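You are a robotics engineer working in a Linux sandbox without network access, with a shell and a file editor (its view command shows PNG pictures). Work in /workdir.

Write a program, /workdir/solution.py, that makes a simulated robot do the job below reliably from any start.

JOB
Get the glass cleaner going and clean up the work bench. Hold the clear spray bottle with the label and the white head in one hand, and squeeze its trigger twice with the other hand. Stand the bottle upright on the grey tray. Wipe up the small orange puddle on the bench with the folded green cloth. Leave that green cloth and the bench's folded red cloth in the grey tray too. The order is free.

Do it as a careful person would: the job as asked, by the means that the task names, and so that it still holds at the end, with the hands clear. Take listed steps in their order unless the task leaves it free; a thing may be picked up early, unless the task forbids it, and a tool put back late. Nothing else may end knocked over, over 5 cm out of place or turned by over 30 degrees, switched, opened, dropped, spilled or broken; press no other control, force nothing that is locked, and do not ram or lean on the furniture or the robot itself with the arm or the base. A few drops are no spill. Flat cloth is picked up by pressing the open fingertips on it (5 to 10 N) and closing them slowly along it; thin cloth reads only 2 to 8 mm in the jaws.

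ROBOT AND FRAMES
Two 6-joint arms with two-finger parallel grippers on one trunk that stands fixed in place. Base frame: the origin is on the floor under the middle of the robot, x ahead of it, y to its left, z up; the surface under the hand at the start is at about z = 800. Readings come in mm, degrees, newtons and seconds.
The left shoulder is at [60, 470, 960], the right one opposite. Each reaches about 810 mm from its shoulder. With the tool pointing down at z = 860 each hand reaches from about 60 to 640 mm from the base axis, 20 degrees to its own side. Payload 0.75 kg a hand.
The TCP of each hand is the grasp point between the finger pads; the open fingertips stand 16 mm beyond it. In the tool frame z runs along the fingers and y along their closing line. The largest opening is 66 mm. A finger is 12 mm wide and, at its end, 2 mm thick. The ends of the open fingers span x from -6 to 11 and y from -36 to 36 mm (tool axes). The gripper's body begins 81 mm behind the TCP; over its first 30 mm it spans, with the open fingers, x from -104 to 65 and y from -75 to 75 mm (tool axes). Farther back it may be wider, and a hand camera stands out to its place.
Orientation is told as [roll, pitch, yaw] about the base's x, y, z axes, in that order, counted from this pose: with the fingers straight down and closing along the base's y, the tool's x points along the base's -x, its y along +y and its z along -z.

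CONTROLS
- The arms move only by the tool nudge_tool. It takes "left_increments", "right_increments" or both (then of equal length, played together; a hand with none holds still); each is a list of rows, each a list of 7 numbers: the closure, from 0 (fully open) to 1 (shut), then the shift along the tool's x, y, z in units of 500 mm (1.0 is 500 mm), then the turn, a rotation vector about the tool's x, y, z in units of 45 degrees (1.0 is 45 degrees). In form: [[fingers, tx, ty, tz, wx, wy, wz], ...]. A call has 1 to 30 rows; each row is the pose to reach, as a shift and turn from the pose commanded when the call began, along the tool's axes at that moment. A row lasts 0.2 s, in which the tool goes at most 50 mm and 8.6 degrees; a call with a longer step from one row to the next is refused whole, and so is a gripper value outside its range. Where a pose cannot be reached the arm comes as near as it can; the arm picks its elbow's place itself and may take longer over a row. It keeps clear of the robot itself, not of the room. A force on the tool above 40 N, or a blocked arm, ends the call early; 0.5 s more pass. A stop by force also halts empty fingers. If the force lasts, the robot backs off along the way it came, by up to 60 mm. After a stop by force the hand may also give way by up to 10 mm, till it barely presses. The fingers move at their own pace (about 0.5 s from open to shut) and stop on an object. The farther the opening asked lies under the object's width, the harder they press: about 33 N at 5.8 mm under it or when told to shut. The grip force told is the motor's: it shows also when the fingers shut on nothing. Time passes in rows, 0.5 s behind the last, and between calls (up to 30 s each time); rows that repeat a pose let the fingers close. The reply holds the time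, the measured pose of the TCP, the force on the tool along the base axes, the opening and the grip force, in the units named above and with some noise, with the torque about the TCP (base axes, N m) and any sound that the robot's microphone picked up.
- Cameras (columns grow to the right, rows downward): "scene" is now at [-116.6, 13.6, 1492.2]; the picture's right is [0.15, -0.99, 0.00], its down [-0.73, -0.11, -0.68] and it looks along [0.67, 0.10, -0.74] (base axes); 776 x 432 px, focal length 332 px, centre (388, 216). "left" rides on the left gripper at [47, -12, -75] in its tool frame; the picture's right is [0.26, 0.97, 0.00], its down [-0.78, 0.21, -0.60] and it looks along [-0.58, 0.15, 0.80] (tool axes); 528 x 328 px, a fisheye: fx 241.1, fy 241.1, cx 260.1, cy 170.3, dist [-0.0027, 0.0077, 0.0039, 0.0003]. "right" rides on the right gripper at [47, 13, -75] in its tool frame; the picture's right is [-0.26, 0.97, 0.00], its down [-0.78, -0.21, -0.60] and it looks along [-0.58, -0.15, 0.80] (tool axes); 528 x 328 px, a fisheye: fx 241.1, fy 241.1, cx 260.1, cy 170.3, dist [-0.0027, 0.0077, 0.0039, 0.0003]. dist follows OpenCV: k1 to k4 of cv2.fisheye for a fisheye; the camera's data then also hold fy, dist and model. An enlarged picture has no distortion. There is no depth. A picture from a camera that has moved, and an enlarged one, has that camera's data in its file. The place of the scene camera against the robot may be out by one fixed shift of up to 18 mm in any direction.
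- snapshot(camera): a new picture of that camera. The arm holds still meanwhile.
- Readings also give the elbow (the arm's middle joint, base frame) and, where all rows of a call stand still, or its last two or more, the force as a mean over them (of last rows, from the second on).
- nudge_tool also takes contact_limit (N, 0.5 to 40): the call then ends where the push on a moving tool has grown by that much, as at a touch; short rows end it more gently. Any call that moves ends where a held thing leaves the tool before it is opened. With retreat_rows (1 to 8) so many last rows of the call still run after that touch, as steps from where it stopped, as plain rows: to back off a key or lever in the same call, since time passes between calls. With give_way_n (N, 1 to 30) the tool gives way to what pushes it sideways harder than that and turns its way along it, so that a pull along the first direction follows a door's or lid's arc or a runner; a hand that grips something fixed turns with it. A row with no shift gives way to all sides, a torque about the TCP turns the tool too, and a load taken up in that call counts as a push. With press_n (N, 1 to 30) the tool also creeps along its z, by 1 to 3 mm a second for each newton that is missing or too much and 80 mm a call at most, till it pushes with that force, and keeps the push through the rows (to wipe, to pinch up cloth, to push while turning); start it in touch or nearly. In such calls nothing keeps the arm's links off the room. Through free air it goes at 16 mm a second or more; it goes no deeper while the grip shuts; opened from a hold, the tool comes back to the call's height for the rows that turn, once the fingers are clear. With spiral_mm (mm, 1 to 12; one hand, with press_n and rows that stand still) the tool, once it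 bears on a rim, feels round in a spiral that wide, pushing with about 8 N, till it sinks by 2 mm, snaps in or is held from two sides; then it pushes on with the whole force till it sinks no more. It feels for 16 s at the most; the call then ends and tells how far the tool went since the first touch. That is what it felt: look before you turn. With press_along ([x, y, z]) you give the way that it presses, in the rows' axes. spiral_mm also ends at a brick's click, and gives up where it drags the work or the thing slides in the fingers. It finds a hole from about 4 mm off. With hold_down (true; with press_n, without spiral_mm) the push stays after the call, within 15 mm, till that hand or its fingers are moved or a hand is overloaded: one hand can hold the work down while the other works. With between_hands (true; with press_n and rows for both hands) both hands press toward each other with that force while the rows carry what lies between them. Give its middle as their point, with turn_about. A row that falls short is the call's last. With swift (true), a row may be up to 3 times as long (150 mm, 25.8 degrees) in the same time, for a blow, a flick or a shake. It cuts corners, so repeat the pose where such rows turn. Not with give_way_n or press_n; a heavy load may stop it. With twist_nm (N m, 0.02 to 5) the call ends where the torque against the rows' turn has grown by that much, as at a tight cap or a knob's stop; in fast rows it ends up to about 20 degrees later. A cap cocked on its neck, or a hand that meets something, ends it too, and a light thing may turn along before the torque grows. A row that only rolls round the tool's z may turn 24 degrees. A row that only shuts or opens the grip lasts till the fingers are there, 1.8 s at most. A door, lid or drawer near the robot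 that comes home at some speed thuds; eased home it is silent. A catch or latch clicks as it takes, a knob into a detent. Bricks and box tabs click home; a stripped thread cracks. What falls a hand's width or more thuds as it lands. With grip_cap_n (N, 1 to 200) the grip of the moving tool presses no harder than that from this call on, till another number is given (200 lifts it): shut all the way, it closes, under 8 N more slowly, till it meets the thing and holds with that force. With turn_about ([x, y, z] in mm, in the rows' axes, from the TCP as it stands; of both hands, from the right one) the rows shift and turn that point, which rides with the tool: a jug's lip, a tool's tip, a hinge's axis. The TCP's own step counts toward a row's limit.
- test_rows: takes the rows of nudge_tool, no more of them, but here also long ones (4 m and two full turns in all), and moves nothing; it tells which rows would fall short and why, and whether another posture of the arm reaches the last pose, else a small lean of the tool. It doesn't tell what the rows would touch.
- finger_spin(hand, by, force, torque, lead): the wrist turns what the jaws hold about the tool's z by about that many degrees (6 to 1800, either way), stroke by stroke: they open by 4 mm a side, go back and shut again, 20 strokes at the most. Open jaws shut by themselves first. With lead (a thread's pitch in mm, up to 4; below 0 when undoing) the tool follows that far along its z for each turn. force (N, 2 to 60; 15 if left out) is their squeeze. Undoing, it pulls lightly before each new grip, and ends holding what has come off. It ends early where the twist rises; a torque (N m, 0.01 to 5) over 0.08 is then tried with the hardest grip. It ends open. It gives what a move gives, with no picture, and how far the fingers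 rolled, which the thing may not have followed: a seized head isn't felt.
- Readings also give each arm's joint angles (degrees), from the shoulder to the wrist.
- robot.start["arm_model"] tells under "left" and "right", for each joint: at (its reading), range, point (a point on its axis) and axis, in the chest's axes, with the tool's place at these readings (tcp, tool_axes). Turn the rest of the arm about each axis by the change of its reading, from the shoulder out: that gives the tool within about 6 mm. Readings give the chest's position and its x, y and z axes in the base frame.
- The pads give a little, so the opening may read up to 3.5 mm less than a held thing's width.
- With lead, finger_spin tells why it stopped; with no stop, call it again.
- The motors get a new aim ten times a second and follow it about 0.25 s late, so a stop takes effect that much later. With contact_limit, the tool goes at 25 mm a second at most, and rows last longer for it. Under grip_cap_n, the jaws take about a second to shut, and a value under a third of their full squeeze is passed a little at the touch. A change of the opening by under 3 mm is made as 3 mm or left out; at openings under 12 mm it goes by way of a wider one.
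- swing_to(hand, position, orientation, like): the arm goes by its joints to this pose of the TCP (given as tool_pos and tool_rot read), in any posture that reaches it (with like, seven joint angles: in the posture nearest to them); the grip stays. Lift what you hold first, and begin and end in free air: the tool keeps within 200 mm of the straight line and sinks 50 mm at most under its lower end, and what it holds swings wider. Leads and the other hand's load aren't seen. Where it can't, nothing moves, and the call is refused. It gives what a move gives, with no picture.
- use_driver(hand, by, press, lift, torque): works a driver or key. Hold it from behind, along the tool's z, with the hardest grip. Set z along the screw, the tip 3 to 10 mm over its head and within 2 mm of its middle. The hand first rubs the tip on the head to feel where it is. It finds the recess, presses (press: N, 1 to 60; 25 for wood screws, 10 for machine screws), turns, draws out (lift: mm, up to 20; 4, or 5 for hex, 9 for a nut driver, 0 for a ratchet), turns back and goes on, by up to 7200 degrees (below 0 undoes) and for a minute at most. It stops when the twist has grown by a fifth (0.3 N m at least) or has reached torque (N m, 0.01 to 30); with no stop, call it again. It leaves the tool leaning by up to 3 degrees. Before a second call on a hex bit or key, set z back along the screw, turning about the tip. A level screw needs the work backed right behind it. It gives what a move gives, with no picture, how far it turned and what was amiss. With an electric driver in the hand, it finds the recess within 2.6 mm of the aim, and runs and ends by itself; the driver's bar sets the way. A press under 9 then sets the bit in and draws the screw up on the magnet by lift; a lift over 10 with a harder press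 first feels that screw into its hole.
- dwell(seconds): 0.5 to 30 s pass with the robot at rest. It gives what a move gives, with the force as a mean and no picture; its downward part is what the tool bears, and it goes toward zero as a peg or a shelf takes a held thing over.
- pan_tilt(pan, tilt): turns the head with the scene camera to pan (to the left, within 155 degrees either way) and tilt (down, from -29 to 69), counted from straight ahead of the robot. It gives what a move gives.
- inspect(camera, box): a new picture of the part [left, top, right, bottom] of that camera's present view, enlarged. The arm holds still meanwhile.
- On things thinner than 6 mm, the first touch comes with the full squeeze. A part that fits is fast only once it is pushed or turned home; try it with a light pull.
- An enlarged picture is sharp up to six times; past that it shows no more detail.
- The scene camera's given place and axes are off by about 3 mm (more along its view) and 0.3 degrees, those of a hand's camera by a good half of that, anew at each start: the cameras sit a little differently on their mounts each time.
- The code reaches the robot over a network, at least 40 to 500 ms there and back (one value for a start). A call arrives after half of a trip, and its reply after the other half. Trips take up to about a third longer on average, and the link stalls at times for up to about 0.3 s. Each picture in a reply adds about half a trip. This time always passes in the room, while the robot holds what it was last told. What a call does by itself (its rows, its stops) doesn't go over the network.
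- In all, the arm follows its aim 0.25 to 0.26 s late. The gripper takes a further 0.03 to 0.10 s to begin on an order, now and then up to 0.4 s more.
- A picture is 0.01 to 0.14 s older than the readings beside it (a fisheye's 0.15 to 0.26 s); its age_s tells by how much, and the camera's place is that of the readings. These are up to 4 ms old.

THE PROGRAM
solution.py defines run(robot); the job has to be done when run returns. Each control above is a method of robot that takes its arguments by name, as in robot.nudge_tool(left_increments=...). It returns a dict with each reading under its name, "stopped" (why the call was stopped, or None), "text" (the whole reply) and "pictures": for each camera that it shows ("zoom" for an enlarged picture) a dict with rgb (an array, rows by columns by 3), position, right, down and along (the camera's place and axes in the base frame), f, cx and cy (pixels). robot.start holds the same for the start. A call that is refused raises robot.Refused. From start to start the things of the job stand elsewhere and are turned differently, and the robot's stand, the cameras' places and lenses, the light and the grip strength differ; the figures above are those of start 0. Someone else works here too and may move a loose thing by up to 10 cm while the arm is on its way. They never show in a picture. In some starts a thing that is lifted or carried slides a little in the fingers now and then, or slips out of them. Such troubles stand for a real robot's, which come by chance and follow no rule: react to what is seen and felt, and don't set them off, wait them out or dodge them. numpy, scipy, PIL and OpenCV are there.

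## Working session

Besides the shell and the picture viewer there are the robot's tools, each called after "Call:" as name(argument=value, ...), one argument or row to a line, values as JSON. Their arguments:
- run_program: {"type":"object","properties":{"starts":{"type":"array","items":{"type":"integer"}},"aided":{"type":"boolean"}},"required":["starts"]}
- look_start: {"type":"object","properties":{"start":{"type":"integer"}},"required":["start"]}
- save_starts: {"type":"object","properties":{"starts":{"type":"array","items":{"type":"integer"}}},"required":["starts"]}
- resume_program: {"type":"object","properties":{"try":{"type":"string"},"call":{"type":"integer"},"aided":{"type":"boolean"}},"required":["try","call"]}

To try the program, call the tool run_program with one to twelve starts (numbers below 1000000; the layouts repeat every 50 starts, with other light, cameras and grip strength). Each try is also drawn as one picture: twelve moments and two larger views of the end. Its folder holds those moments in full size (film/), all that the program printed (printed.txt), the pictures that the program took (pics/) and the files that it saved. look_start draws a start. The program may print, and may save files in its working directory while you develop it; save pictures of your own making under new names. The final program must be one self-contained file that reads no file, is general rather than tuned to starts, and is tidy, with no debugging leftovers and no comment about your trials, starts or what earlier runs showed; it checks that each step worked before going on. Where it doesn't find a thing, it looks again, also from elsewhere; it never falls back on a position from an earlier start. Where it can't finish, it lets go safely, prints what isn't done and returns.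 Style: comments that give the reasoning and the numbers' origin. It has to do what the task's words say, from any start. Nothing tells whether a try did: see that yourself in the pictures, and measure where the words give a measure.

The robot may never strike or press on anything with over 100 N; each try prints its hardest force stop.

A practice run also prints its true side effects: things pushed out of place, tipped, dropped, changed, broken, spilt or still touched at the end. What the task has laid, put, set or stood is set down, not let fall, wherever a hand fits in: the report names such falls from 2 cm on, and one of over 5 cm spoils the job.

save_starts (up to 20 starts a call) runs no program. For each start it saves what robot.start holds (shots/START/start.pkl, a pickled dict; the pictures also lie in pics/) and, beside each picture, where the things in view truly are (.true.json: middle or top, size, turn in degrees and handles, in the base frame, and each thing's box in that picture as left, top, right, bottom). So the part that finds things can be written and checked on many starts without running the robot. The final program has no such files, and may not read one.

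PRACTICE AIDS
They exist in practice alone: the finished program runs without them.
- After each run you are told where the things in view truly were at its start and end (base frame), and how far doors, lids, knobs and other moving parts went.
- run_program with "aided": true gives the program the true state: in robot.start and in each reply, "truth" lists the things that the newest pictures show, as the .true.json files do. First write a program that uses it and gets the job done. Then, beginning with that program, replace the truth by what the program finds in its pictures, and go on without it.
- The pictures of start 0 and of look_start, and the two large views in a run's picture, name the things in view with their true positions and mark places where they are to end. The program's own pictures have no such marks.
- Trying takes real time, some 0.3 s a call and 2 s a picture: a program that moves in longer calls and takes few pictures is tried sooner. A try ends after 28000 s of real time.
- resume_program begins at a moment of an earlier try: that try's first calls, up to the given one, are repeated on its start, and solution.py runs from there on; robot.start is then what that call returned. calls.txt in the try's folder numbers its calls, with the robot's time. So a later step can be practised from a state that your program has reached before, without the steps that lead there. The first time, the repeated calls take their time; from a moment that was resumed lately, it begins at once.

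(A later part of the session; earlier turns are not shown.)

```bash
cd /workdir && ls && cat build.sh && wc -l src/* && cat src/p0_head* src/p1_geom* src/p2_motion*
```

```text
build.sh
dev
pics
runs
shots
solution.py
src
start0
tmp
#!/bin/sh
# ./build.sh            -> clean solution.py ; ./build.sh trace [extra.py] -> with logging
cd /workdir; cat src/p[0-9]*.py > dev/cur.py
if [ "$1" = trace ]; then cat dev/cur.py dev/harness.py dev/trace.py $2 > solution.py; else cp dev/cur.py solution.py; fi
python3 -c "import runpy;runpy.run_path('/workdir/solution.py')"; wc -l dev/cur.py
   25 src/p0_head.py
  150 src/p1_geom.py
  248 src/p2_motion.py
   54 src/p3_camera.py
  221 src/p4_bottle.py
  199 src/p5_bench.py
  109 src/p6_plan.py
  134 src/p7_cloth.py
  184 src/p8_hold.py
  233 src/p9_job.py
 1557 total
"""Prime the glass cleaner, wipe up the puddle and put bottle and cloths in the tray.

Units are mm, degrees, newtons and seconds; places are in the base frame.
"""
import itertools
from collections import Counter
from contextlib import suppress
from dataclasses import dataclass

import cv2
import numpy as np
from scipy import ndimage
from scipy.spatial.transform import Rotation

BENCH = 800.0
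SAFE_HEIGHT = BENCH + 275  # the bottle (205), the fingertips (16) and a swing's sinking (50)
CLOTH_CARRY = BENCH + 120  # fingertips' height: a cloth hangs 90 mm below them, the rim is 16
BOTTLE_CARRY = BENCH + 36  # its foot's height: over the rim, and no long fall if it slips
BETWEEN_ARMS = np.array([430.0, 0.0, BENCH])  # both hands reach here with ease
UP = np.array([0.0, 0.0, 1.0])


class Failed(Exception):
    """A step did not work."""


# ------------------------------------------------------------------ geometry

def turn(axes, degrees):
    return Rotation.from_euler(axes, degrees, degrees=True).as_matrix()


def turn_by(vector):
    return Rotation.from_rotvec(vector, degrees=True).as_matrix()


def turn_vector(matrix):
    return Rotation.from_matrix(matrix).as_rotvec(degrees=True)


def wrap(degrees, period=360.0):
    return (degrees + period / 2) % period - period / 2


def bearing(vector):
    return float(np.degrees(np.arctan2(vector[1], vector[0])))


def heading(degrees):
    return np.array([np.cos(np.radians(degrees)), np.sin(np.radians(degrees)), 0.0])


def unit(vector):
    return vector / np.maximum(np.linalg.norm(vector, axis=-1, keepdims=True), 1e-9)


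def at_height(point, z):
    return np.array([point[0], point[1], z], float)


def apart(a, b):
    """Distance of two places as seen from above."""
    return float(np.hypot(a[0] - b[0], a[1] - b[1]))


def rings(*levels):
    """Points of a round upright shape from (radius, z) pairs."""
    return np.array([r * heading(a) + z * UP for r, z in levels for a in range(0, 360, 15)])


def between(start, end, shift, angle=15.0):
    """Evenly spaced poses after start up to end, at most shift and angle apart."""
    way, spin = end[0] - start[0], turn_vector(start[1].T @ end[1])
    count = int(np.ceil(max(np.linalg.norm(way) / shift, np.linalg.norm(spin) / angle, 1)))
    return [(start[0] + way * k / count, start[1] @ turn_by(spin * k / count))
            for k in range(1, count + 1)]


TOOL_DOWN = np.diag([-1.0, 1.0, -1.0])


def pointing(azimuth, dip):
    """Tool axes for fingers that point toward azimuth, dip below level, and close level."""
    return turn("z", azimuth) @ turn("y", dip - 90) @ TOOL_DOWN


# Link lengths and joint ranges as robot.start["arm_model"] gives them. The upper arm is
# an L of 300 by 60 mm. Joints here: waist, shoulder, elbow, forearm, wrist, roll.
SHOULDERS = {"left": np.array([60.0, 470.0, 960.0]), "right": np.array([60.0, -470.0, 960.0])}
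UPPER_ARM = np.array([60.0, 0.0, 300.0])
FOREARM, HAND = 300.0, 200.0
JOINT_LOW = np.array([-175.0, -104.0, 2.0, -175.0, -105.0, -175.0])
JOINT_HIGH = np.array([175.0, 70.0, 178.0, 175.0, 126.0, 175.0])


def arm_points(side, q):
    """Elbow, wrist, TCP and tool axes at the joint angles q."""
    elbow = SHOULDERS[side] + turn("ZY", q[:2]) @ UPPER_ARM
    forearm = turn("ZY", [q[0], q[1] + q[2] - 90])
    wrist = elbow + FOREARM * forearm[:, 0]
    tool = forearm @ turn("XYX", q[3:]) @ turn("y", 90)
    return elbow, wrist, wrist + HAND * tool[:, 2], tool


def tool_pose(side, q):
    return arm_points(side, q)[2:]


def joint_angles(side, position, axes, bend):
    """Joint angles for a tool pose with the wrist bent down (bend 1) or up (-1), or None."""
    reach = position - HAND * axes[:, 2] - SHOULDERS[side]
    span, upper = np.linalg.norm(reach), np.linalg.norm(UPPER_ARM)
    if not 60 < span < upper + FOREARM - 0.5:
        return None

    def corner(near, far):
        return np.degrees(np.arccos((near**2 + span**2 - far**2) / (2 * near * span)))

    rise = np.degrees(np.arcsin(reach[2] / span))
    shoulder = bearing(UPPER_ARM[::2]) - rise - corner(upper, FOREARM)
    slope = corner(FOREARM, upper) - rise
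    hand = turn("ZY", [bearing(reach), slope]).T @ axes
    wrist = bend * np.degrees(np.arccos(np.clip(hand[0, 2], -1, 1)))
    twist = bearing([-bend * hand[2, 2], bend * hand[1, 2]])
    rest = turn("XY", [twist, wrist]).T @ hand
    return np.array([bearing(reach), shoulder, 90 + slope - shoulder,
                     twist, wrist, bearing(rest[1:, 1])])


def reaches(side, position, axes, bend):
    """Whether the pose is within the arm's range, with room left for corrections."""
    q = joint_angles(side, position, axes, bend)
    # The arm is straight at an elbow angle of 11; 34 leaves 12 mm of stretch.
    return q is not None and q[2] > 34 and bool(np.all((q > JOINT_LOW + 2) & (q < JOINT_HIGH - 2)))


def way_up(side, q):
    """Joint angles from q on, with only the shoulder turning, until the hand is above everything."""
    way = [q]
    while tool_pose(side, way[-1])[0][2] < SAFE_HEIGHT and way[-1][1] > JOINT_LOW[1] + 8:
        way.append(way[-1] - [0, 3, 0, 0, 0, 0])
    return way


# The open gripper as balls (x, y, z, radius) in the tool frame, after its given outline.
HAND_BALLS = np.array(
    [(0, s * y, z, r) for s in (-1, 1) for y, z, r in ((35, 8, 8), (44, -28, 16), (52, -62, 24))]
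    + [(0, y, -93, 30) for y in (-54, -27, 0, 27, 54)]                  # the fingers' rail
    + [(47, 0, -78, 24), (-45, 0, -105, 28), (-80, 0, -106, 33)]        # camera and bracket
    + [(0, 0, z, 35) for z in (-135, -170, -200)], float)               # wrist motors

# A finger's corners in the tool frame, y counted outward from its pad.
FINGER = np.array([(x, y, z) for xs, ys, z in (((-4, 8), (0, 4), 16), ((-14, 14), (5, 26), -22),
                                               ((-20, 27), (8, 55), -50), ((-20, 20), (12, 55), -75))
                   for x in xs for y in ys], float)


def arm_balls(side, position, axes):
    """The gripper and the arm at a tool pose, as balls (x, y, z, radius) in the base frame."""
    balls = np.c_[position + HAND_BALLS[:, :3] @ axes.T, HAND_BALLS[:, 3]]
    q = joint_angles(side, position, axes, 1)
    if q is None:
        return balls
    elbow, wrist = arm_points(side, q)[:2]
    links = np.r_[np.linspace(wrist, elbow, 8), np.linspace(elbow, SHOULDERS[side], 8)]
    return np.r_[balls, np.c_[links, np.repeat([38.0, 58.0], 8)]]


def gap(balls, others):
    """The least distance between two sets of balls."""
    if not len(balls) or not len(others):
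        return np.inf
    between = np.linalg.norm(balls[:, None, :3] - others[None, :, :3], axis=2)
    return float((between - balls[:, None, 3] - others[None, :, 3]).min())


# -------------------------------------------------------------------- motion

ROW_TIME, ROW_SHIFT, ROW_TURN, MAX_ROWS = 0.2, 48.0, 8.2, 30  # just within nudge_tool's limits
OPEN, SHUT = 0.0, 1.0


class Arm:
    """One arm, moved along straight lines with its joints' friction taken into account.

    A joint rests behind its command by an angle that depends on the way it last turned. At
    the shoulder, which bears the arm, this grows with the reach, to 30 mm at the tool. The
    rows lead each joint by that angle, and every free move refines the estimate.
    """

    def __init__(self, rig, side):
        self.rig, self.side = rig, side
        self.grip = OPEN if self.width > 60 else SHUT
        # Command minus reading after a joint has turned down (row 0) or up (row 1) its
        # scale, as measured on the free arm. The shoulder's is per metre of reach.
        self.leads = np.array([[-0.2, -4.8, -0.55, -0.5, -0.4, -0.35],
                               [0.2, -0.5, 0.45, 0.5, 0.0, 0.35]])
        self.command = self.pose
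        self.command_known = False

    @property
    def position(self):
        return np.array(self.rig.readings[self.side + "_tool_pos"], float)

    @property
    def axes(self):
        return turn("xyz", self.rig.readings[self.side + "_tool_rot"]) @ TOOL_DOWN

    @property
    def pose(self):
        return self.position, self.axes

    @property
    def width(self):
        return self.rig.readings[self.side + "_width"]

    @property
    def bend(self):
        return 1 if self.rig.readings[self.side + "_joint angles"][5] >= 0 else -1

    def _joints(self, position, axes, near=None):
        """Joint angles in the present posture, or in the one nearest to the angles near."""
        options = [joint_angles(self.side, position, axes, b) for b in (self.bend, -self.bend)]
        if near is None or options[0] is None:
            return options[0]
        return min((near + wrap(q - near) for q in options), key=lambda q: np.abs(q - near).sum())

    def _lead_scale(self, position):
        return np.array([1, apart(position, SHOULDERS[self.side]) / 1000, 1, 1, 1, 1])

    def _lead(self, poses):
        """The commands that take the tool through poses, and the way each joint last turns."""
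        q = self._joints(*self.pose)
        told = self._joints(*self.command, near=q)
        lead = np.zeros(6) if q is None or told is None else told - q
        mark, ways, commands = q, np.zeros(6), []
        for position, axes in poses:
            angles = self._joints(position, axes, near=q)
            if angles is None or mark is None:
                commands.append((position, axes))
                continue
            q = angles
            turning = np.abs(q - mark) > 0.12  # about 1 mm at the tool
            ways = np.where(turning, np.sign(q - mark), ways)
            mark = np.where(turning, q, mark)
            usual = np.where(ways > 0, self.leads[1], self.leads[0]) * self._lead_scale(position)
            lead = np.where(ways != 0, usual, lead)
            commands.append(tool_pose(self.side, q + lead))
        return commands, ways

    def _learn(self, ways, before):
        """After a free move: refine the leads, or find the command again if it was lost."""
        q = self._joints(*self.pose, near=before)
        told = self._joints(*self.command, near=q)
        if before is None or q is None or told is None:
            return
        scale, rows = self._lead_scale(self.position), (ways > 0).astype(int)
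        usual = self.leads[rows, range(6)]
        moved = (q - before) * ways > 0.6
        if not self.command_known:
            self.command = tool_pose(self.side, np.where(ways != 0, q + usual * scale, told))
            self.command_known = bool(moved[1])
        elif moved[1]:
            # Only the shoulder's lead differs enough between arms and loads to matter.
            seen = np.clip((told - q)[1] / scale[1], -8.0, 1.5)
            self.leads[rows[1], 1] += 0.6 * (seen - usual[1])

    def _play(self, commands, grip=None, **options):
        """Send commanded poses as rows; the grip changes evenly over them."""
        poses = []
        for pose in commands:
            poses += between(poses[-1] if poses else self.command, pose, ROW_SHIFT, ROW_TURN)
        grips = np.linspace(self.grip, self.grip if grip is None else grip, len(poses) + 1)[1:]
        for first in range(0, len(poses), MAX_ROWS):
            origin, axes = self.command
            part = list(zip(grips, poses))[first:first + MAX_ROWS]
            rows = [np.r_[g, axes.T @ (p - origin) / 500, turn_vector(axes.T @ a) / 45].tolist()
                    for g, (p, a) in part]
            reply = self.rig.call("nudge_tool", **{self.side + "_increments": rows}, **options)
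            self.grip, self.command = part[-1]
            stopped = reply["stopped"] or next((k for k in reply if "out of reach" in k), None)
            if stopped:
                self.command, self.command_known = self.pose, False
                raise Failed(stopped)

    def follow(self, waypoints, speed=200.0, grip=None):
        """Go through (position, axes) waypoints."""
        poses = [self.pose]
        for waypoint in waypoints:
            poses += between(poses[-1], waypoint, speed * ROW_TIME, min(7.0, speed / 16))
        before = self._joints(*self.pose)
        commands, ways = self._lead(poses[1:])
        # The repeated row lets the arm settle: a hand camera's picture is 0.26 s old.
        self._play(commands + commands[-1:], grip)
        self._learn(ways, before)

    def move(self, position, axes=None, speed=200.0, within=np.inf, grip=None):
        """Go straight to a pose, and correct up to twice until the tool is within so many mm."""
        axes = self.axes if axes is None else axes
        for _ in range(3):
            self.follow([(position, axes)], speed, grip)
            if np.linalg.norm(self.position - position) <= within:
                break

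    def _swing(self, start, end, splits=2):
        """Go from joint angles to joint angles, which may change the way the wrist is bent."""
        position, axes = tool_pose(self.side, end)
        # The robot counts a fixed third joint, and the left arm's rolls the other way round.
        mirror = 1 if self.side == "right" else -1
        like = np.insert(end * [mirror, 1, 1, mirror, 1, mirror], 2, 0.0)
        angles = Rotation.from_matrix(axes @ TOOL_DOWN).as_euler("xyz", degrees=True)
        try:
            reply = self.rig.call("swing_to", hand=self.side, position=position.tolist(),
                                  orientation=angles.tolist(), like=like.tolist())
        except Failed:
            if not splits:
                raise
            # A swing that strays too far from the straight line is refused; halves stray less.
            self._swing(start, (start + end) / 2, splits - 1)
            self._swing((start + end) / 2, end, splits - 1)
            return
        self.command_known = not reply["stopped"]
        self.command = (position, axes) if self.command_known else self.pose
        if reply["stopped"]:
            raise Failed(reply["stopped"])

    def travel(self, position, axes, bend):
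        """Go to a pose like a crane: up above everything, across, and down."""
        start, end = self._joints(*self.pose), joint_angles(self.side, position, axes, bend)
        if start is None:  # a stretched arm has to bend before it can be raised
            self.move(self.position + 30 * unit(SHOULDERS[self.side] - self.position) + 10 * UP)
            start = self._joints(*self.pose)
        if start is None or end is None:
            raise Failed(f"the {self.side} arm cannot get to {np.round(position)}")
        up, down = way_up(self.side, start), way_up(self.side, end)[::-1]
        if len(up) > 1:
            self.follow([tool_pose(self.side, q) for q in up[1:]])
        self._swing(up[-1], down[0])
        self.follow([tool_pose(self.side, q) for q in down])

    def park(self):
        """Out of the scene camera's view of the bench, and out of the other arm's way."""
        place = at_height(SHOULDERS[self.side] * [4, 1.08, 1], SAFE_HEIGHT + 5)
        if np.linalg.norm(self.position - place) > 30:
            self.travel(place, TOOL_DOWN, 1)

    def set_grip(self, grip, rows=1):
        self._play([self.command] * rows, grip)

    def press(self, force, places=(), rows=1, speed=150.0, grip=None):
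        """Bear down with force, for so many rows and then while sliding through places."""
        origin, axes = self.command
        poses = [self.command] * rows
        for place in places:
            poses += between(poses[-1], (at_height(place, origin[2]), axes), speed * ROW_TIME)
        self._play(poses, grip, press_n=force, press_along=(-axes.T @ UP).tolist())
        # The command has crept down by an untold amount; the arm gives about 1 mm to a newton.
        self.command = (at_height(poses[-1][0], self.position[2] - force), axes)
        self.command_known = False

    def touch_down(self, force):
        """Sink until the tool, or what it holds, rests on something with that force."""
        for call in range(10):
            height = self.position[2]
            self.press(force, rows=5)
            # The first call may be used up by the joints' friction alone.
            if call and height - self.position[2] < 2.5:
                return
        raise Failed(f"the {self.side} hand met nothing below it")

    def withdraw(self):
        """Let go slowly, back out until the fingers are clear of a bottle, and park."""
        if self.grip != OPEN:
            self.set_grip(OPEN, rows=4)
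        if self.position[2] < SAFE_HEIGHT - 30:
            self.move(self.position - 90 * self.axes[:, 2], speed=80)
        self.park()

    def look(self):
        """This hand's picture, with its own fingers blacked out."""
        camera = self.rig.picture(self.side)
        for side in (-1, 1):
            finger = (FINGER + [0, self.width / 2, 0]) * [1, side, 1]
            camera.black_out(self.position + finger @ self.axes.T)
        return camera


class Rig:
    """The robot with its latest readings."""

    def __init__(self, robot):
        self.robot = robot
        self.readings = dict(robot.start)
        self.sounds = []
        self.overview = None
        self.left, self.right = Arm(self, "left"), Arm(self, "right")

    def call(self, control, **arguments):
        try:
            reply = getattr(self.robot, control)(**arguments)
        except self.robot.Refused as refusal:
            raise Failed(f"{control} was refused: {refusal}") from None
        self.readings.update(reply)
        if reply.get("heard"):
            self.sounds.append(reply["heard"])
        return reply

    def picture(self, camera):
        return Camera(self.call("snapshot", camera=camera)["pictures"][camera])

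    def face(self, pan, tilt):
        self.call("pan_tilt", pan=pan, tilt=tilt)
        self.overview = self.picture("scene")

    def close_up(self, middle, radius, height=0.0):
        """An enlarged scene picture of an upright cylinder that stands on middle."""
        pixels = self.overview.project(middle + rings((radius, 0), (radius, height)))
        size = np.array(self.overview.rgb.shape[1::-1])
        low = np.clip(pixels.min(0), 0, size - 20)
        high = np.clip(pixels.max(0), low + 20, size)
        box = [int(v) for v in (*low, *high)]
        return Camera(self.call("inspect", camera="scene", box=box)["pictures"]["zoom"])
```

```bash
cd /workdir && cat src/p3_camera* src/p4_bottle*
```

```text
# ------------------------------------------------------------------- cameras

class Camera:
    """A picture with the geometry of the camera that took it."""

    def __init__(self, data):
        self.rgb = np.array(data["rgb"], np.uint8, order="C")
        self.position = np.array(data["position"], float)
        self.axes = np.array([data["right"], data["down"], data["along"]], float).T
        self.focal = float(data["f"])
        self.centre = np.array([data["cx"], data["cy"]], float)
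        self.fisheye = data.get("dist") if data.get("model") == "fisheye" else None

    def project(self, points):
        local = (points - self.position) @ self.axes
        if self.fisheye is None:
            return self.centre + self.focal * local[..., :2] / np.maximum(local[..., 2:], 1.0)
        angle = np.arctan2(np.linalg.norm(local[..., :2], axis=-1), local[..., 2])
        radius = angle * np.polyval([*self.fisheye[::-1], 1.0], angle**2)
        return self.centre + self.focal * radius[..., None] * unit(local[..., :2])

    def on_level(self, pixels, z):
        """Where the sight lines through pixels (of a picture without distortion) meet level z."""
        slope = (np.asarray(pixels, float) - self.centre) / self.focal
        rays = slope @ self.axes[:, :2].T + self.axes[:, 2]
        return self.position + rays * (z - self.position[2]) / np.minimum(rays[..., 2:], -1e-6)

    def colours(self, points):
        """The picture's colour at a grid of points; black outside the picture."""
        return cv2.remap(self.rgb, self.project(points).astype(np.float32), None, cv2.INTER_LINEAR)

    def black_out(self, points):
        """Hide all within the hull of points; black counts as not seen."""
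        hull = cv2.convexHull(np.round(self.project(points)).astype(np.int32))
        cv2.fillConvexPoly(self.rgb, hull, (0, 0, 0))

    def black_out_balls(self, balls):
        depths = (balls[:, :3] - self.position) @ self.axes[:, 2]
        for pixel, radius in zip(self.project(balls[:, :3]), self.focal * balls[:, 3] / depths):
            if 0 < radius < 2 * self.focal:
                cv2.circle(self.rgb, tuple(map(int, pixel)), int(radius), (0, 0, 0), -1)

    def facing(self, point, scale, size):
        """The picture redrawn upright and undistorted about point, scale pixels to the mm there."""
        along = unit(point - self.position)
        right = unit(np.cross(along, UP))
        down = np.cross(along, right)
        x, y = np.meshgrid(*(np.arange(n) - n // 2 for n in size))
        grid = point + (x[..., None] * right + y[..., None] * down) / scale
        return Camera({"rgb": self.colours(grid), "position": self.position, "right": right,
                       "down": down, "along": along, "cx": size[0] // 2, "cy": size[1] // 2,
                       "f": scale * np.linalg.norm(point - self.position)})


# --------------------------------------------------------- finding the bottle
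#
# The bottle is clear and its head nearly the bench's colour, so it is found by its outline.
# Its frame: origin in the middle of the foot, x toward the nozzle, z up. The sizes below are
# measured from enlarged side views.

BOTTLE_RADIUS, BOTTLE_HEIGHT = 23.6, 205.0
COLLAR = 159.0 * UP
WAIST = 68.0 * UP  # the middle of the label, about where the weight is
SURE = 0.5  # the true bottle shows 0.6 to 0.8 of its outline, chance matches 0.4 at most


def slab(half_width, *corners):
    """Points of a flat part from its (x, z) corners; its edges are rounded by about 2 mm."""
    outer = np.array(corners, float)
    inner = outer - 1.8 * unit(outer - outer.mean(0))
    return np.array([(x, side * y, z) for side in (-1, 1)
                     for y, shape in ((half_width - 1.8, outer), (half_width, inner))
                     for x, z in shape])


WHITE_PARTS = [
    rings((14.1, 151.5), (14.1, 167)),                                            # collar
    rings((8.2, 167), (8.2, 186)),                                                # stem
    slab(8.7, (-26, 188), (-24, 183), (-20, 180), (-4, 180.5), (6, 187.5),        # head, rear
         (6, 205), (-10, 205), (-15, 203.3), (-19.5, 199.5)),
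    slab(8.7, (-4, 187), (24, 190), (26.3, 193), (26.3, 203), (24, 205), (-4, 205)),  # front
    rings((6.4, 25), (6.0, 37.8))[:, ::-1] + 197.2 * UP,                          # nozzle
    slab(5.0, (17, 190), (25, 190), (26, 176), (19, 173)),                        # trigger, root
    slab(5.0, (24, 179), (35.8, 158), (34.5, 155.5), (31.5, 156), (19, 173)),     # and blade
]
GLASS_PARTS = [rings((21, 0), (BOTTLE_RADIUS, 4), (BOTTLE_RADIUS, 122), (20.5, 132), (11.2, 149))]
# The label goes round the back of the bottle; its upper and lower edges.
LABEL_EDGES = [np.array([BOTTLE_RADIUS * heading(a) + z * UP for a in range(105, 256, 15)])
               for z in (52.5, 85.5)]


@dataclass
class Bottle:
    foot: np.ndarray
    axes: np.ndarray
    match: float = 0.0  # the share of its outline that the picture showed

    @classmethod
    def standing(cls, foot, nozzle):
        return cls(np.array(foot, float), turn("z", nozzle))

    def point(self, local):
        return self.foot + np.asarray(local, float) @ self.axes.T

    def moved(self, shift=0.0, spin=(0.0, 0.0, 0.0)):
        """The bottle turned about its collar by a rotation vector, and shifted."""
        axes = turn_by(spin) @ self.axes
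        return Bottle(self.point(COLLAR) + shift - axes @ COLLAR, axes)

    @property
    def nozzle(self):
        return bearing(self.axes[:, 0])

    @property
    def tilt(self):
        return float(np.degrees(np.arccos(np.clip(self.axes[2, 2], -1, 1))))

    def balls(self):
        body = [(*self.point((0, 0, z)), 25) for z in range(20, 150, 20)]
        return np.array(body + [(*self.point((6, 0, z)), 33) for z in (165, 185)])


def edge_samples(camera, starts, ends, step):
    """Points along edges, step pixels apart, with the edges' normals in the picture."""
    way = camera.project(ends) - camera.project(starts)
    length = np.linalg.norm(way, axis=1)
    total = np.cumsum(length)
    run = np.arange(step / 2, total[-1], step)
    edge = np.searchsorted(total, run)
    share = 1 - (total[edge] - run) / length[edge]
    points = starts[edge] + share[:, None] * (ends - starts)[edge]
    return points, unit(way[edge, ::-1] * [1, -1])


def outline(camera, bottle, step):
    """The bottle's outline as points in its own frame, their normals and which are white."""
    hulls = []
    for part in WHITE_PARTS + GLASS_PARTS:
        points = bottle.point(part)
        order = cv2.convexHull(camera.project(points).astype(np.float32), returnPoints=False)
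        hulls.append(points[order[:, 0]])
    corners = [camera.project(hull) for hull in hulls]
    sides = [unit((np.roll(c, -1, 0) - c)[:, ::-1] * [1, -1]) for c in corners]
    found = []
    for index, hull in enumerate(hulls):
        # The white parts show best and tell the turn, so they are sampled more densely.
        white = index < len(WHITE_PARTS)
        points, normals = edge_samples(camera, hull, np.roll(hull, -1, 0),
                                       step if white else 2 * step)
        pixels, free = camera.project(points), np.ones(len(points), bool)
        for other in range(len(WHITE_PARTS) if white else len(hulls)):
            if other != index:
                beyond = pixels @ sides[other].T - (corners[other] * sides[other]).sum(1)
                free &= beyond.max(1) > -0.1
        found.append((points[free], normals[free], np.full(free.sum(), white)))
    for edge in map(bottle.point, LABEL_EDGES):
        points, normals = edge_samples(camera, edge[:-1], edge[1:], 2 * step)
        outward = ((points - bottle.foot) @ bottle.axes)[:, :2] @ bottle.axes[:, :2].T
        free = (unit(outward) * unit(camera.position - points)).sum(1) > 0.2
        found.append((points[free], normals[free], np.zeros(free.sum(), bool)))
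    points, normals, white = (np.concatenate(column) for column in zip(*found))
    return (points - bottle.foot) @ bottle.axes, normals, white


class Edges:
    """The edges of an upright view, for matching outlines to it."""

    def __init__(self, view):
        self.view = view
        # In the logarithm an edge is as strong in shadow as in full light.
        light = np.log(cv2.cvtColor(view.rgb, cv2.COLOR_RGB2GRAY).astype(np.float32) + 20)
        light = cv2.GaussianBlur(light, (0, 0), 0.9)
        self.seen = seen = cv2.erode(view.rgb.any(2).astype(np.uint8), np.ones((9, 9), np.uint8))
        slope = np.dstack(np.gradient(light)[::-1]) * seen[..., None]
        # Beyond 2 % a pixel, twice the bench's grain, all edges count nearly the same.
        self.slope = (slope / np.sqrt((slope**2).sum(2, keepdims=True) + 0.02**2)).astype(np.float32)
        self.raw = slope.astype(np.float32)
        self.field = cv2.GaussianBlur(self._doubled(self.slope), (0, 0), 1.0)

    @staticmethod
    def _doubled(vectors):
        """Directions at twice their angle, so that dark-to-light equals light-to-dark."""
        x, y = vectors[..., 0], vectors[..., 1]
        return np.stack([x * x - y * y, 2 * x * y], -1).astype(np.float32)

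    def slide(self, bottle, reach):
        """The bottle shifted across the view, by up to reach mm, to where it matches best."""
        view = self.view
        local, normals, _ = outline(view, bottle, 2.0)
        mm = (bottle.point(COLLAR) - view.position) @ view.axes[:, 2] / view.focal
        margin = int(reach / mm)
        pixels = np.round(view.project(bottle.point(local))).astype(int)
        low, size = pixels.min(0), np.ptp(pixels, axis=0) + 1
        template = np.zeros((size[1], size[0], 2), np.float32)
        template[tuple((pixels - low).T[::-1])] = self._doubled(normals)
        crop = np.float32([[1, 0, margin - low[0]], [0, 1, margin - low[1]]])
        window = cv2.warpAffine(self.field, crop, tuple(map(int, size + 2 * margin)))
        _, best, _, at = cv2.minMaxLoc(cv2.matchTemplate(window, template, cv2.TM_CCORR))
        found = bottle.moved(view.axes[:, :2] @ (np.array(at) - margin) * mm)
        found.match = best / len(local)
        return found

    def _across(self, field, pixels, normals, offsets):
        places = pixels[:, None] + normals[:, None] * offsets[:, None]
        return cv2.remap(field, places.astype(np.float32), None, cv2.INTER_LINEAR)

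    def fit(self, bottle, spread):
        """Pull the outline onto the nearest edges. spread: how far each of the three shifts
        and three turns is expected to change; it settles what the view leaves open."""
        view, change = self.view, np.zeros(6)
        for reach in (7, 6, 5, 4, 3, 3, 2.5, 2.5):
            now = bottle.moved(change[:3], change[3:])
            local, normals, _ = outline(view, now, 3.0)
            pixels = view.project(now.point(local))
            offsets = np.arange(-reach, reach + 0.1, 0.25)
            slope = self._across(self.raw, pixels, normals, offsets)
            along = np.abs((slope * normals[:, None]).sum(2))
            strength = along * (along / (np.linalg.norm(slope, axis=2) + 1e-6))**4
            best = (np.sqrt(strength) * np.exp(-0.5 * (offsets / reach)**2)).argmax(1)
            miss, strength = offsets[best], strength[np.arange(len(best)), best]
            nudged = [bottle.moved(c[:3], c[3:]) for c in change + 0.1 * np.eye(6)]
            effect = np.array([((view.project(n.point(local)) - pixels) * normals).sum(1) / 0.1
                               for n in nudged]).T
            step, prior = np.zeros(6), 4 / np.square(spread)
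            for _ in range(4):
                weight = strength / (strength + 0.015) / (1 + ((miss - effect @ step) / (reach / 3))**2)
                step = np.linalg.solve(effect.T * weight @ effect + np.diag(prior),
                                       effect.T * weight @ miss - prior * change)
            change += step
        found = bottle.moved(change[:3], change[3:])
        local, normals, white = outline(view, found, 3.0)
        pixels, offsets = view.project(found.point(local)), np.array([-1.0, 0.0, 1.0])
        slope = self._across(self.slope, pixels, normals, offsets)
        agreement = (self._doubled(slope) * self._doubled(normals)[:, None]).sum(2).max(1)
        weights = np.where(white, 1.0, 0.5)
        in_view = weights @ self._across(self.seen, pixels, normals, offsets).min(1)
        found.match = float(weights @ agreement / max(in_view, 0.5 * weights.sum()))
        return found


def match_bottle(camera, guesses, reach, spread, settle=lambda bottle: bottle, keep=4):
    """The pose that fits the picture best, searched within reach mm of each guess."""
    middle = np.mean([guess.point((0, 0, 120)) for guess in guesses], axis=0)
    size = np.array([280, 300]) + 2 * int(reach)
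    coarse = Edges(camera.facing(middle, 1.0, size))
    rough = sorted((coarse.slide(guess, reach) for guess in guesses), key=lambda b: -b.match)
    fine = Edges(camera.facing(middle, 2.0, 2 * size))
    return max((fine.fit(settle(bottle), spread) for bottle in rough[:keep]), key=lambda b: b.match)


def bottle_from_hand(camera, guess, rough=False):
    """The bottle as a hand's camera places it, so with the same error as that hand's readings.

    A rough guess may be off by the errors of two arms together. The bottle looks different
    that far from the guess, so a second search starts from what the first one found.
    """
    wide = [(range(-36, 37, 12), range(-15, 16, 3), 100), (range(-24, 25, 8), range(-9, 10, 3), 25)]
    for depths, leans, reach in wide if rough else [((-8, 0, 8), (-3, 0, 3), 20)]:
        sight = unit(guess.point(COLLAR) - camera.position)
        guesses = [guess.moved(depth * sight, lean * sight) for depth in depths for lean in leans]
        guess = match_bottle(camera, guesses, reach, np.array([10, 10, 10, 4, 4, 8.0]))
    return guess


def bottle_from_afar(camera, guesses, reach, known=UP, lean=1.5, keep=4):
    """The bottle in a scene picture. That hardly tells its distance, so its place along the
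    direction known is taken from the guesses. lean: by how much it may lean sideways."""
    def settle(bottle):
        sight = bottle.point(COLLAR) - camera.position
        return bottle.moved(sight * ((guesses[0].point(WAIST) - bottle.point(WAIST)) @ known) / (sight @ known))

    spread = np.r_[10.1 - 10 * np.abs(known), lean, 1.5, 15]
    return match_bottle(camera, guesses, reach, spread, settle, keep)
```

```bash
cd /workdir && cat src/p5_bench* src/p6_plan*
```

```text
# ------------------------------------------------------ the bench from above

# A map of all the bench that the hands can reach, x down its rows and y along its columns.
# The mirror and the shelf, which show other red and green cloths, lie outside it.
CELL = 2.0
GRID = np.stack(np.meshgrid(np.arange(130, 790, CELL), np.arange(-620, 620, CELL), [0.0],
                            indexing="ij"), -1)[:, :, 0]
CLOTH_LEVEL = BENCH + 9  # half a folded cloth's thickness
TRAY_RIM, TRAY_FLOOR = BENCH + 16, BENCH + 4
TRAY_HALF, TRAY_CORNER = np.array([127.5, 102.5]), 26.0


def on_map(layer, points, outside=0.0):
    """A map layer's values at points."""
    cells = (np.asarray(points, float)[..., :2] - GRID[0, 0, :2]) / CELL
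    values = ndimage.map_coordinates(layer, cells.reshape(-1, 2).T, order=0, cval=outside)
    return values.reshape(cells.shape[:-1])


def distance_to(mask):
    """Each cell's distance from the mask, in mm."""
    return ndimage.distance_transform_edt(~mask) * CELL if mask.any() else np.full(mask.shape, 1e3)


def largest_patch(mask, least_area):
    labels, count = ndimage.label(ndimage.binary_opening(mask))
    sizes = np.bincount(labels.ravel())[1:] * CELL**2
    return labels == 1 + sizes.argmax() if count and sizes.max() >= least_area else None


def edge_balls(mask, z=CLOTH_LEVEL):
    """A mask's outline as a string of balls."""
    lines = cv2.findContours(mask.astype(np.uint8), cv2.RETR_LIST, cv2.CHAIN_APPROX_NONE)[0]
    return np.array([(*GRID[row, column, :2], z, 4.0)
                     for line in lines for column, row in line[::5, 0]]).reshape(-1, 4)


def is_cloth(rgb, colour):
    """Both cloths are so saturated that no colour cast, nor the olive pad, comes near."""
    r, g, b = np.moveaxis(rgb.astype(np.float32), -1, 0)
    if colour == "green":
        return (g > 1.5 * r + 4) & (g > 1.35 * b + 4)
    return (r > 1.9 * g + 6) & (r > 1.9 * b + 6)


@dataclass
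class Patch:
    """A flat thing on the map."""
    mask: np.ndarray

    @property
    def points(self):
        return GRID[self.mask]

    @property
    def middle(self):
        return self.points.mean(0)

    @property
    def area(self):
        return self.mask.sum() * CELL**2

    @property
    def long_side(self):
        """The azimuth of the longer side of the rectangle round it."""
        _, size, angle = cv2.minAreaRect(self.points[:, :2].astype(np.float32))
        return angle if size[0] > size[1] else angle + 90


@dataclass
class Tray:
    middle: np.ndarray
    azimuth: float

    def inset(self, points):
        """How far inside the tray's outer edge points lie; negative outside it."""
        local = np.abs((points - self.middle) @ turn("z", self.azimuth))[..., :2]
        over = local - TRAY_HALF + TRAY_CORNER
        return TRAY_CORNER - np.linalg.norm(np.maximum(over, 0), axis=-1) - np.minimum(over.max(-1), 0)


class BenchView:
    """What a scene picture shows on the bench."""

    def __init__(self, camera):
        self.camera = camera
        level = cv2.GaussianBlur(camera.colours(GRID + BENCH * UP).astype(np.float32), (0, 0), 1)
        # The bare bench fills most of the view; colours are taken relative to it.
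        light = level.sum(2)
        self.bench_colour = np.median(level[light >= np.median(light[light > 0])], axis=0)
        self.tone = (level + 1) / self.bench_colour
        self.grey = self.tone.max(2) < 1.3 * self.tone.min(2)

    def cloth(self, colour, z=CLOTH_LEVEL):
        """All pieces of the cloth: the bottle or the other cloth may cut it in two."""
        mask = is_cloth(self.camera.colours(GRID + z * UP), colour)
        mask = ndimage.binary_opening(mask, iterations=2)
        whole = largest_patch(ndimage.binary_dilation(mask, iterations=15), 1)
        return Patch(mask & whole) if whole is not None and (mask & whole).sum() > 100 else None

    def shows_through(self, mask):
        """Whether the bright bench shows where something should be lying on it."""
        bright = self.grey & (self.tone.mean(2) > 0.75) & (distance_to(~mask) > 8)
        return bright.sum() * CELL**2 > 400

    def has_moved(self, cloth, colour):
        now = self.cloth(colour)
        beside = 0 if now is None else np.sum(now.mask & (distance_to(cloth.mask) > 8)) * CELL**2
        return beside > 400 or self.shows_through(cloth.mask)

    def orange(self, redness=1.17):
        """Orange cells. The puddle's red is 1.3 times its green, its green 1.5 times its blue."""
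        r, g, b = np.moveaxis(self.tone, -1, 0)
        near_red = ndimage.binary_dilation(r > 1.9 * g, iterations=3)
        return (r > redness * g) & (g > redness * b) & (g > 0.2) & ~near_red & self.top()

    def puddle(self):
        mask = largest_patch(self.orange(), 150)
        return None if mask is None else Patch(mask)

    def top(self):
        """The bench's top, with what lies on it."""
        bright = largest_patch(self.grey & (self.tone.mean(2) > 0.7), 1)
        hull = cv2.convexHull(cv2.findNonZero(bright.astype(np.uint8)))
        return cv2.fillConvexPoly(np.zeros(bright.shape, np.uint8), hull, 1) > 0

    def bare(self):
        """Where the top is bare. An arm's shadow leaves it 0.4 of its light."""
        return self.top() & ~ndimage.binary_opening(~self.grey | (self.tone.mean(2) < 0.3),
                                                    iterations=2)

    def tray(self, was=None):
        """The tray, as the outline of its size along which the picture darkens inward.

        Where it was a moment ago narrows the search, so that a part of it is enough.
        """
        rgb = self.camera.colours(GRID + TRAY_RIM * UP)
        light = np.log(cv2.GaussianBlur(rgb.mean(2), (0, 0), 1.2) + 10)
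        slope = np.dstack(np.gradient(light))
        slope /= np.sqrt((slope**2).sum(2, keepdims=True) + 0.1**2)
        hidden = is_cloth(rgb, "green") | is_cloth(rgb, "red") | ~rgb.any(2)
        slope[ndimage.binary_dilation(hidden, iterations=3)] = 0
        bright = (rgb / self.bench_colour).min(2) > 0.7
        half = int(170 / CELL)
        layers = np.pad(np.dstack([slope, -1.0 * bright]), ((half, half), (half, half), (0, 0)))
        square = GRID[:2 * half + 1, :2 * half + 1]
        possible = True if was is None else np.linalg.norm(GRID - was.middle, axis=2) < 125

        def matched(azimuth):
            inset = Tray(square[half, half], azimuth).inset(square)
            edge = np.dstack(np.gradient(-np.clip(inset, -CELL, CELL)))
            template = np.dstack([edge / np.linalg.norm(edge, axis=2).sum(), (inset > 6) / (inset > 6).sum()])
            scores = cv2.matchTemplate(np.float32(layers), np.float32(template), cv2.TM_CCORR)
            _, best, _, (column, row) = cv2.minMaxLoc(scores * possible)
            return best, azimuth, row, column

        azimuths = range(0, 180, 4) if was is None else range(was.azimuth - 36, was.azimuth + 37, 4)
        rough = max(map(matched, azimuths))[1]
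        score, azimuth, row, column = max(map(matched, range(rough - 2, rough + 3)))
        return Tray(GRID[row, column], azimuth) if score > (0.35 if was is None else 0.15) else None

    def white_spots(self, z, count=6):
        """Places on level z where something of the head's size is paler than its surroundings."""
        pale = np.log(self.camera.colours(GRID + z * UP).min(2).astype(np.float32) + 10)
        pale = cv2.GaussianBlur(pale, (0, 0), 3 / CELL)
        shape = cv2.getStructuringElement(cv2.MORPH_ELLIPSE, (int(70 / CELL),) * 2)
        # Dark things count as bench, else the gaps between them would stand out.
        ground = np.log(0.7 * self.bench_colour.min() + 10)
        lift = cv2.morphologyEx(np.maximum(pale, ground), cv2.MORPH_TOPHAT, shape)
        lift = cv2.GaussianBlur(lift, (0, 0), 6 / CELL)
        peaks = (lift == ndimage.maximum_filter(lift, int(70 / CELL))) & (lift > 0.03)
        return (GRID[peaks] + z * UP)[np.argsort(-lift[peaks])[:count]]

    def standing_bottle(self):
        """The likeliest upright bottle, to be confirmed in a close-up, or None."""
        found = [bottle_from_afar(self.camera, [Bottle.standing(at_height(spot, BENCH), nozzle)
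                                                for nozzle in range(0, 360, 15)], 30, keep=2)
                 for spot in self.white_spots(BENCH + 197)]
        return max(found, key=lambda bottle: bottle.match, default=None)


def cloth_offset(camera, cloth, colour):
    """How far from its place on the map a hand's camera sees the cloth.

    The fingers hide part of it, so the visible cloth and bench are matched to its whole shape.
    """
    rgb = camera.colours(GRID + CLOTH_LEVEL * UP)
    near = np.linalg.norm(GRID - at_height(camera.position, 0), axis=2) < 220
    seen = is_cloth(rgb, colour) & near
    bench = (rgb.min(2) > 0.5 * np.percentile(camera.rgb.min(2), 95)) & near & ~seen
    evidence = seen.astype(np.float32) - bench
    reach = int(130 / CELL)
    scores = cv2.matchTemplate(np.pad(evidence, reach), cloth.mask.astype(np.float32), cv2.TM_CCORR)
    if scores.max() < 0.25 * cloth.mask.sum():
        raise Failed(f"the hand does not see the {colour} cloth")
    # The middle of the best matches, as an error in height makes the shape too large or small.
    return np.r_[(np.argwhere(scores > 0.97 * scores.max()).mean(0) - reach) * CELL, 0.0]


# ------------------------------------------------------------------ planning

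# Distances to keep from things. Guided by its camera, a hand is within 10 mm of its aim.
AMPLE, TIGHT = 22.0, 6.0
NO_BALLS = np.zeros((0, 4))


def roomiest(options, what):
    """Of (room, option) pairs, the first option with ample room, or else the roomiest."""
    most, best = TIGHT, None
    for room, option in options:
        if room >= AMPLE:
            return option
        if room > most:
            most, best = room, option
    if best is None:
        raise Failed(f"there is no room or reach to {what}")
    return best


def shifted(balls, shift):
    return balls + np.r_[shift, 0.0]


def tips_at(place, z, axes):
    """The tool pose with the fingertips, 16 mm beyond the TCP, over place at height z."""
    return at_height(place, z) - 16 * axes[:, 2], axes


class Space:
    """The room that an arm, with a load of balls in its tool frame, has among obstacles."""

    def __init__(self, side, bend, obstacles, load=NO_BALLS):
        self.side, self.bend, self.obstacles, self.load = side, bend, obstacles, load

    def _gaps(self, poses):
        """The gaps along straight lines through poses; [-inf] if the arm cannot follow them."""
        if not all(reaches(self.side, *pose, self.bend) for pose in poses):
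            return [-np.inf]
        steps = poses[:1]
        for pose in poses[1:]:
            steps += between(steps[-1], pose, 25.0)
        angles = [joint_angles(self.side, *step, self.bend) for step in steps]
        # Where the wrist is nearly straight, the forearm would have to whip round.
        if any(q is None or abs(q[4]) < 14 or abs(q[3]) > 140 for q in angles):
            return [-np.inf]
        return [gap(np.r_[arm_balls(self.side, position, axes),
                          np.c_[position + self.load[:, :3] @ axes.T, self.load[:, 3]]],
                    self.obstacles) for position, axes in steps]

    def room(self, *poses):
        return min(self._gaps(list(poses)))

    def routes(self, start, ends):
        """(room, waypoints) for the ways from start to each of ends, straight or by a detour."""
        for end in ends:
            most = self.room(end)
            if most <= TIGHT:
                continue
            steps = between(start, end, 25.0)
            sideways = np.cross(unit(end[0] - start[0]), UP)
            halfway, axes = steps[(len(steps) - 1) // 2]
            for detour in (0, 60, -60, 130, -130):
                waypoints = [(halfway + detour * sideways, axes), end]
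                # The start is as tight as it is: the first steps need only lead out of it.
                gaps = np.array(self._gaps(between(start, waypoints[0], 25.0)[:1] + waypoints))
                gaps[:3] += np.clip(AMPLE - gaps[0], 0, AMPLE)
                yield min(gaps.min(), most), waypoints
                if gaps.min() >= most - 1:
                    break


def plan_pinch(side, place, closing, obstacles):
    """Tool axes to pinch at place: steep, and closing as near to the azimuth closing as can be."""
    radial = bearing(place - SHOULDERS[side])
    wanted = radial + wrap(closing + 90 - radial, 180)
    choices = sorted(itertools.product(range(-90, 91, 10), range(90, 44, -5)),
                     key=lambda choice: 0.8 * abs(choice[0]) - choice[1])
    space = Space(side, 1, obstacles)
    return roomiest(((space.room(tips_at(place, BENCH - 10, axes), tips_at(place, CLOTH_CARRY, axes)), axes)
                     for axes in (pointing(wanted + off, dip) for off, dip in choices)),
                    "pinch the cloth")


def standing_places(tray, cloths, shoulder):
    """Places for the bottle on the tray's bare floor: roomy ones first, then near ones."""
    cells = GRID[::3, ::3].reshape(-1, 3)
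    # The floor is flat from 12 mm inside the tray's edge.
    room = np.minimum(tray.inset(cells) - 12, on_map(distance_to(cloths), cells)) - BOTTLE_RADIUS
    cost = np.linalg.norm(cells - at_height(shoulder, 0), axis=1) - 10 * np.minimum(room, 16)
    return cells[room > 3][np.argsort(cost[room > 3])]


def laying_places(tray, shape, long_side, other, bottle_place):
    """(place, turn) pairs, best first, for a cloth whose points lie at shape from the pinch.

    It should lie square in the tray and inside the rim, leave the bottle's place free, and
    cover little of the other cloth. The margins allow for its landing 15 mm off.
    """
    cost = (np.clip(26 - tray.inset(GRID), 0, None) / 20)**2 + 0.12 * other
    cost += (np.clip(70 - np.linalg.norm(GRID - at_height(bottle_place, 0), axis=2), 0, None) / 18)**2
    cells = GRID[::3, ::3][tray.inset(GRID[::3, ::3]) > 55]
    options = []
    for angle in wrap(tray.azimuth - long_side + np.arange(0, 360, 90)):
        costs = on_map(cost, cells[:, None] + shape @ turn("z", angle).T, 100.0).mean(1)
        options += [(c + abs(angle) / 9000, cell, angle) for c, cell in zip(costs, cells)]
    return [option[1:] for option in sorted(options, key=lambda option: option[0])[:400]]
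```

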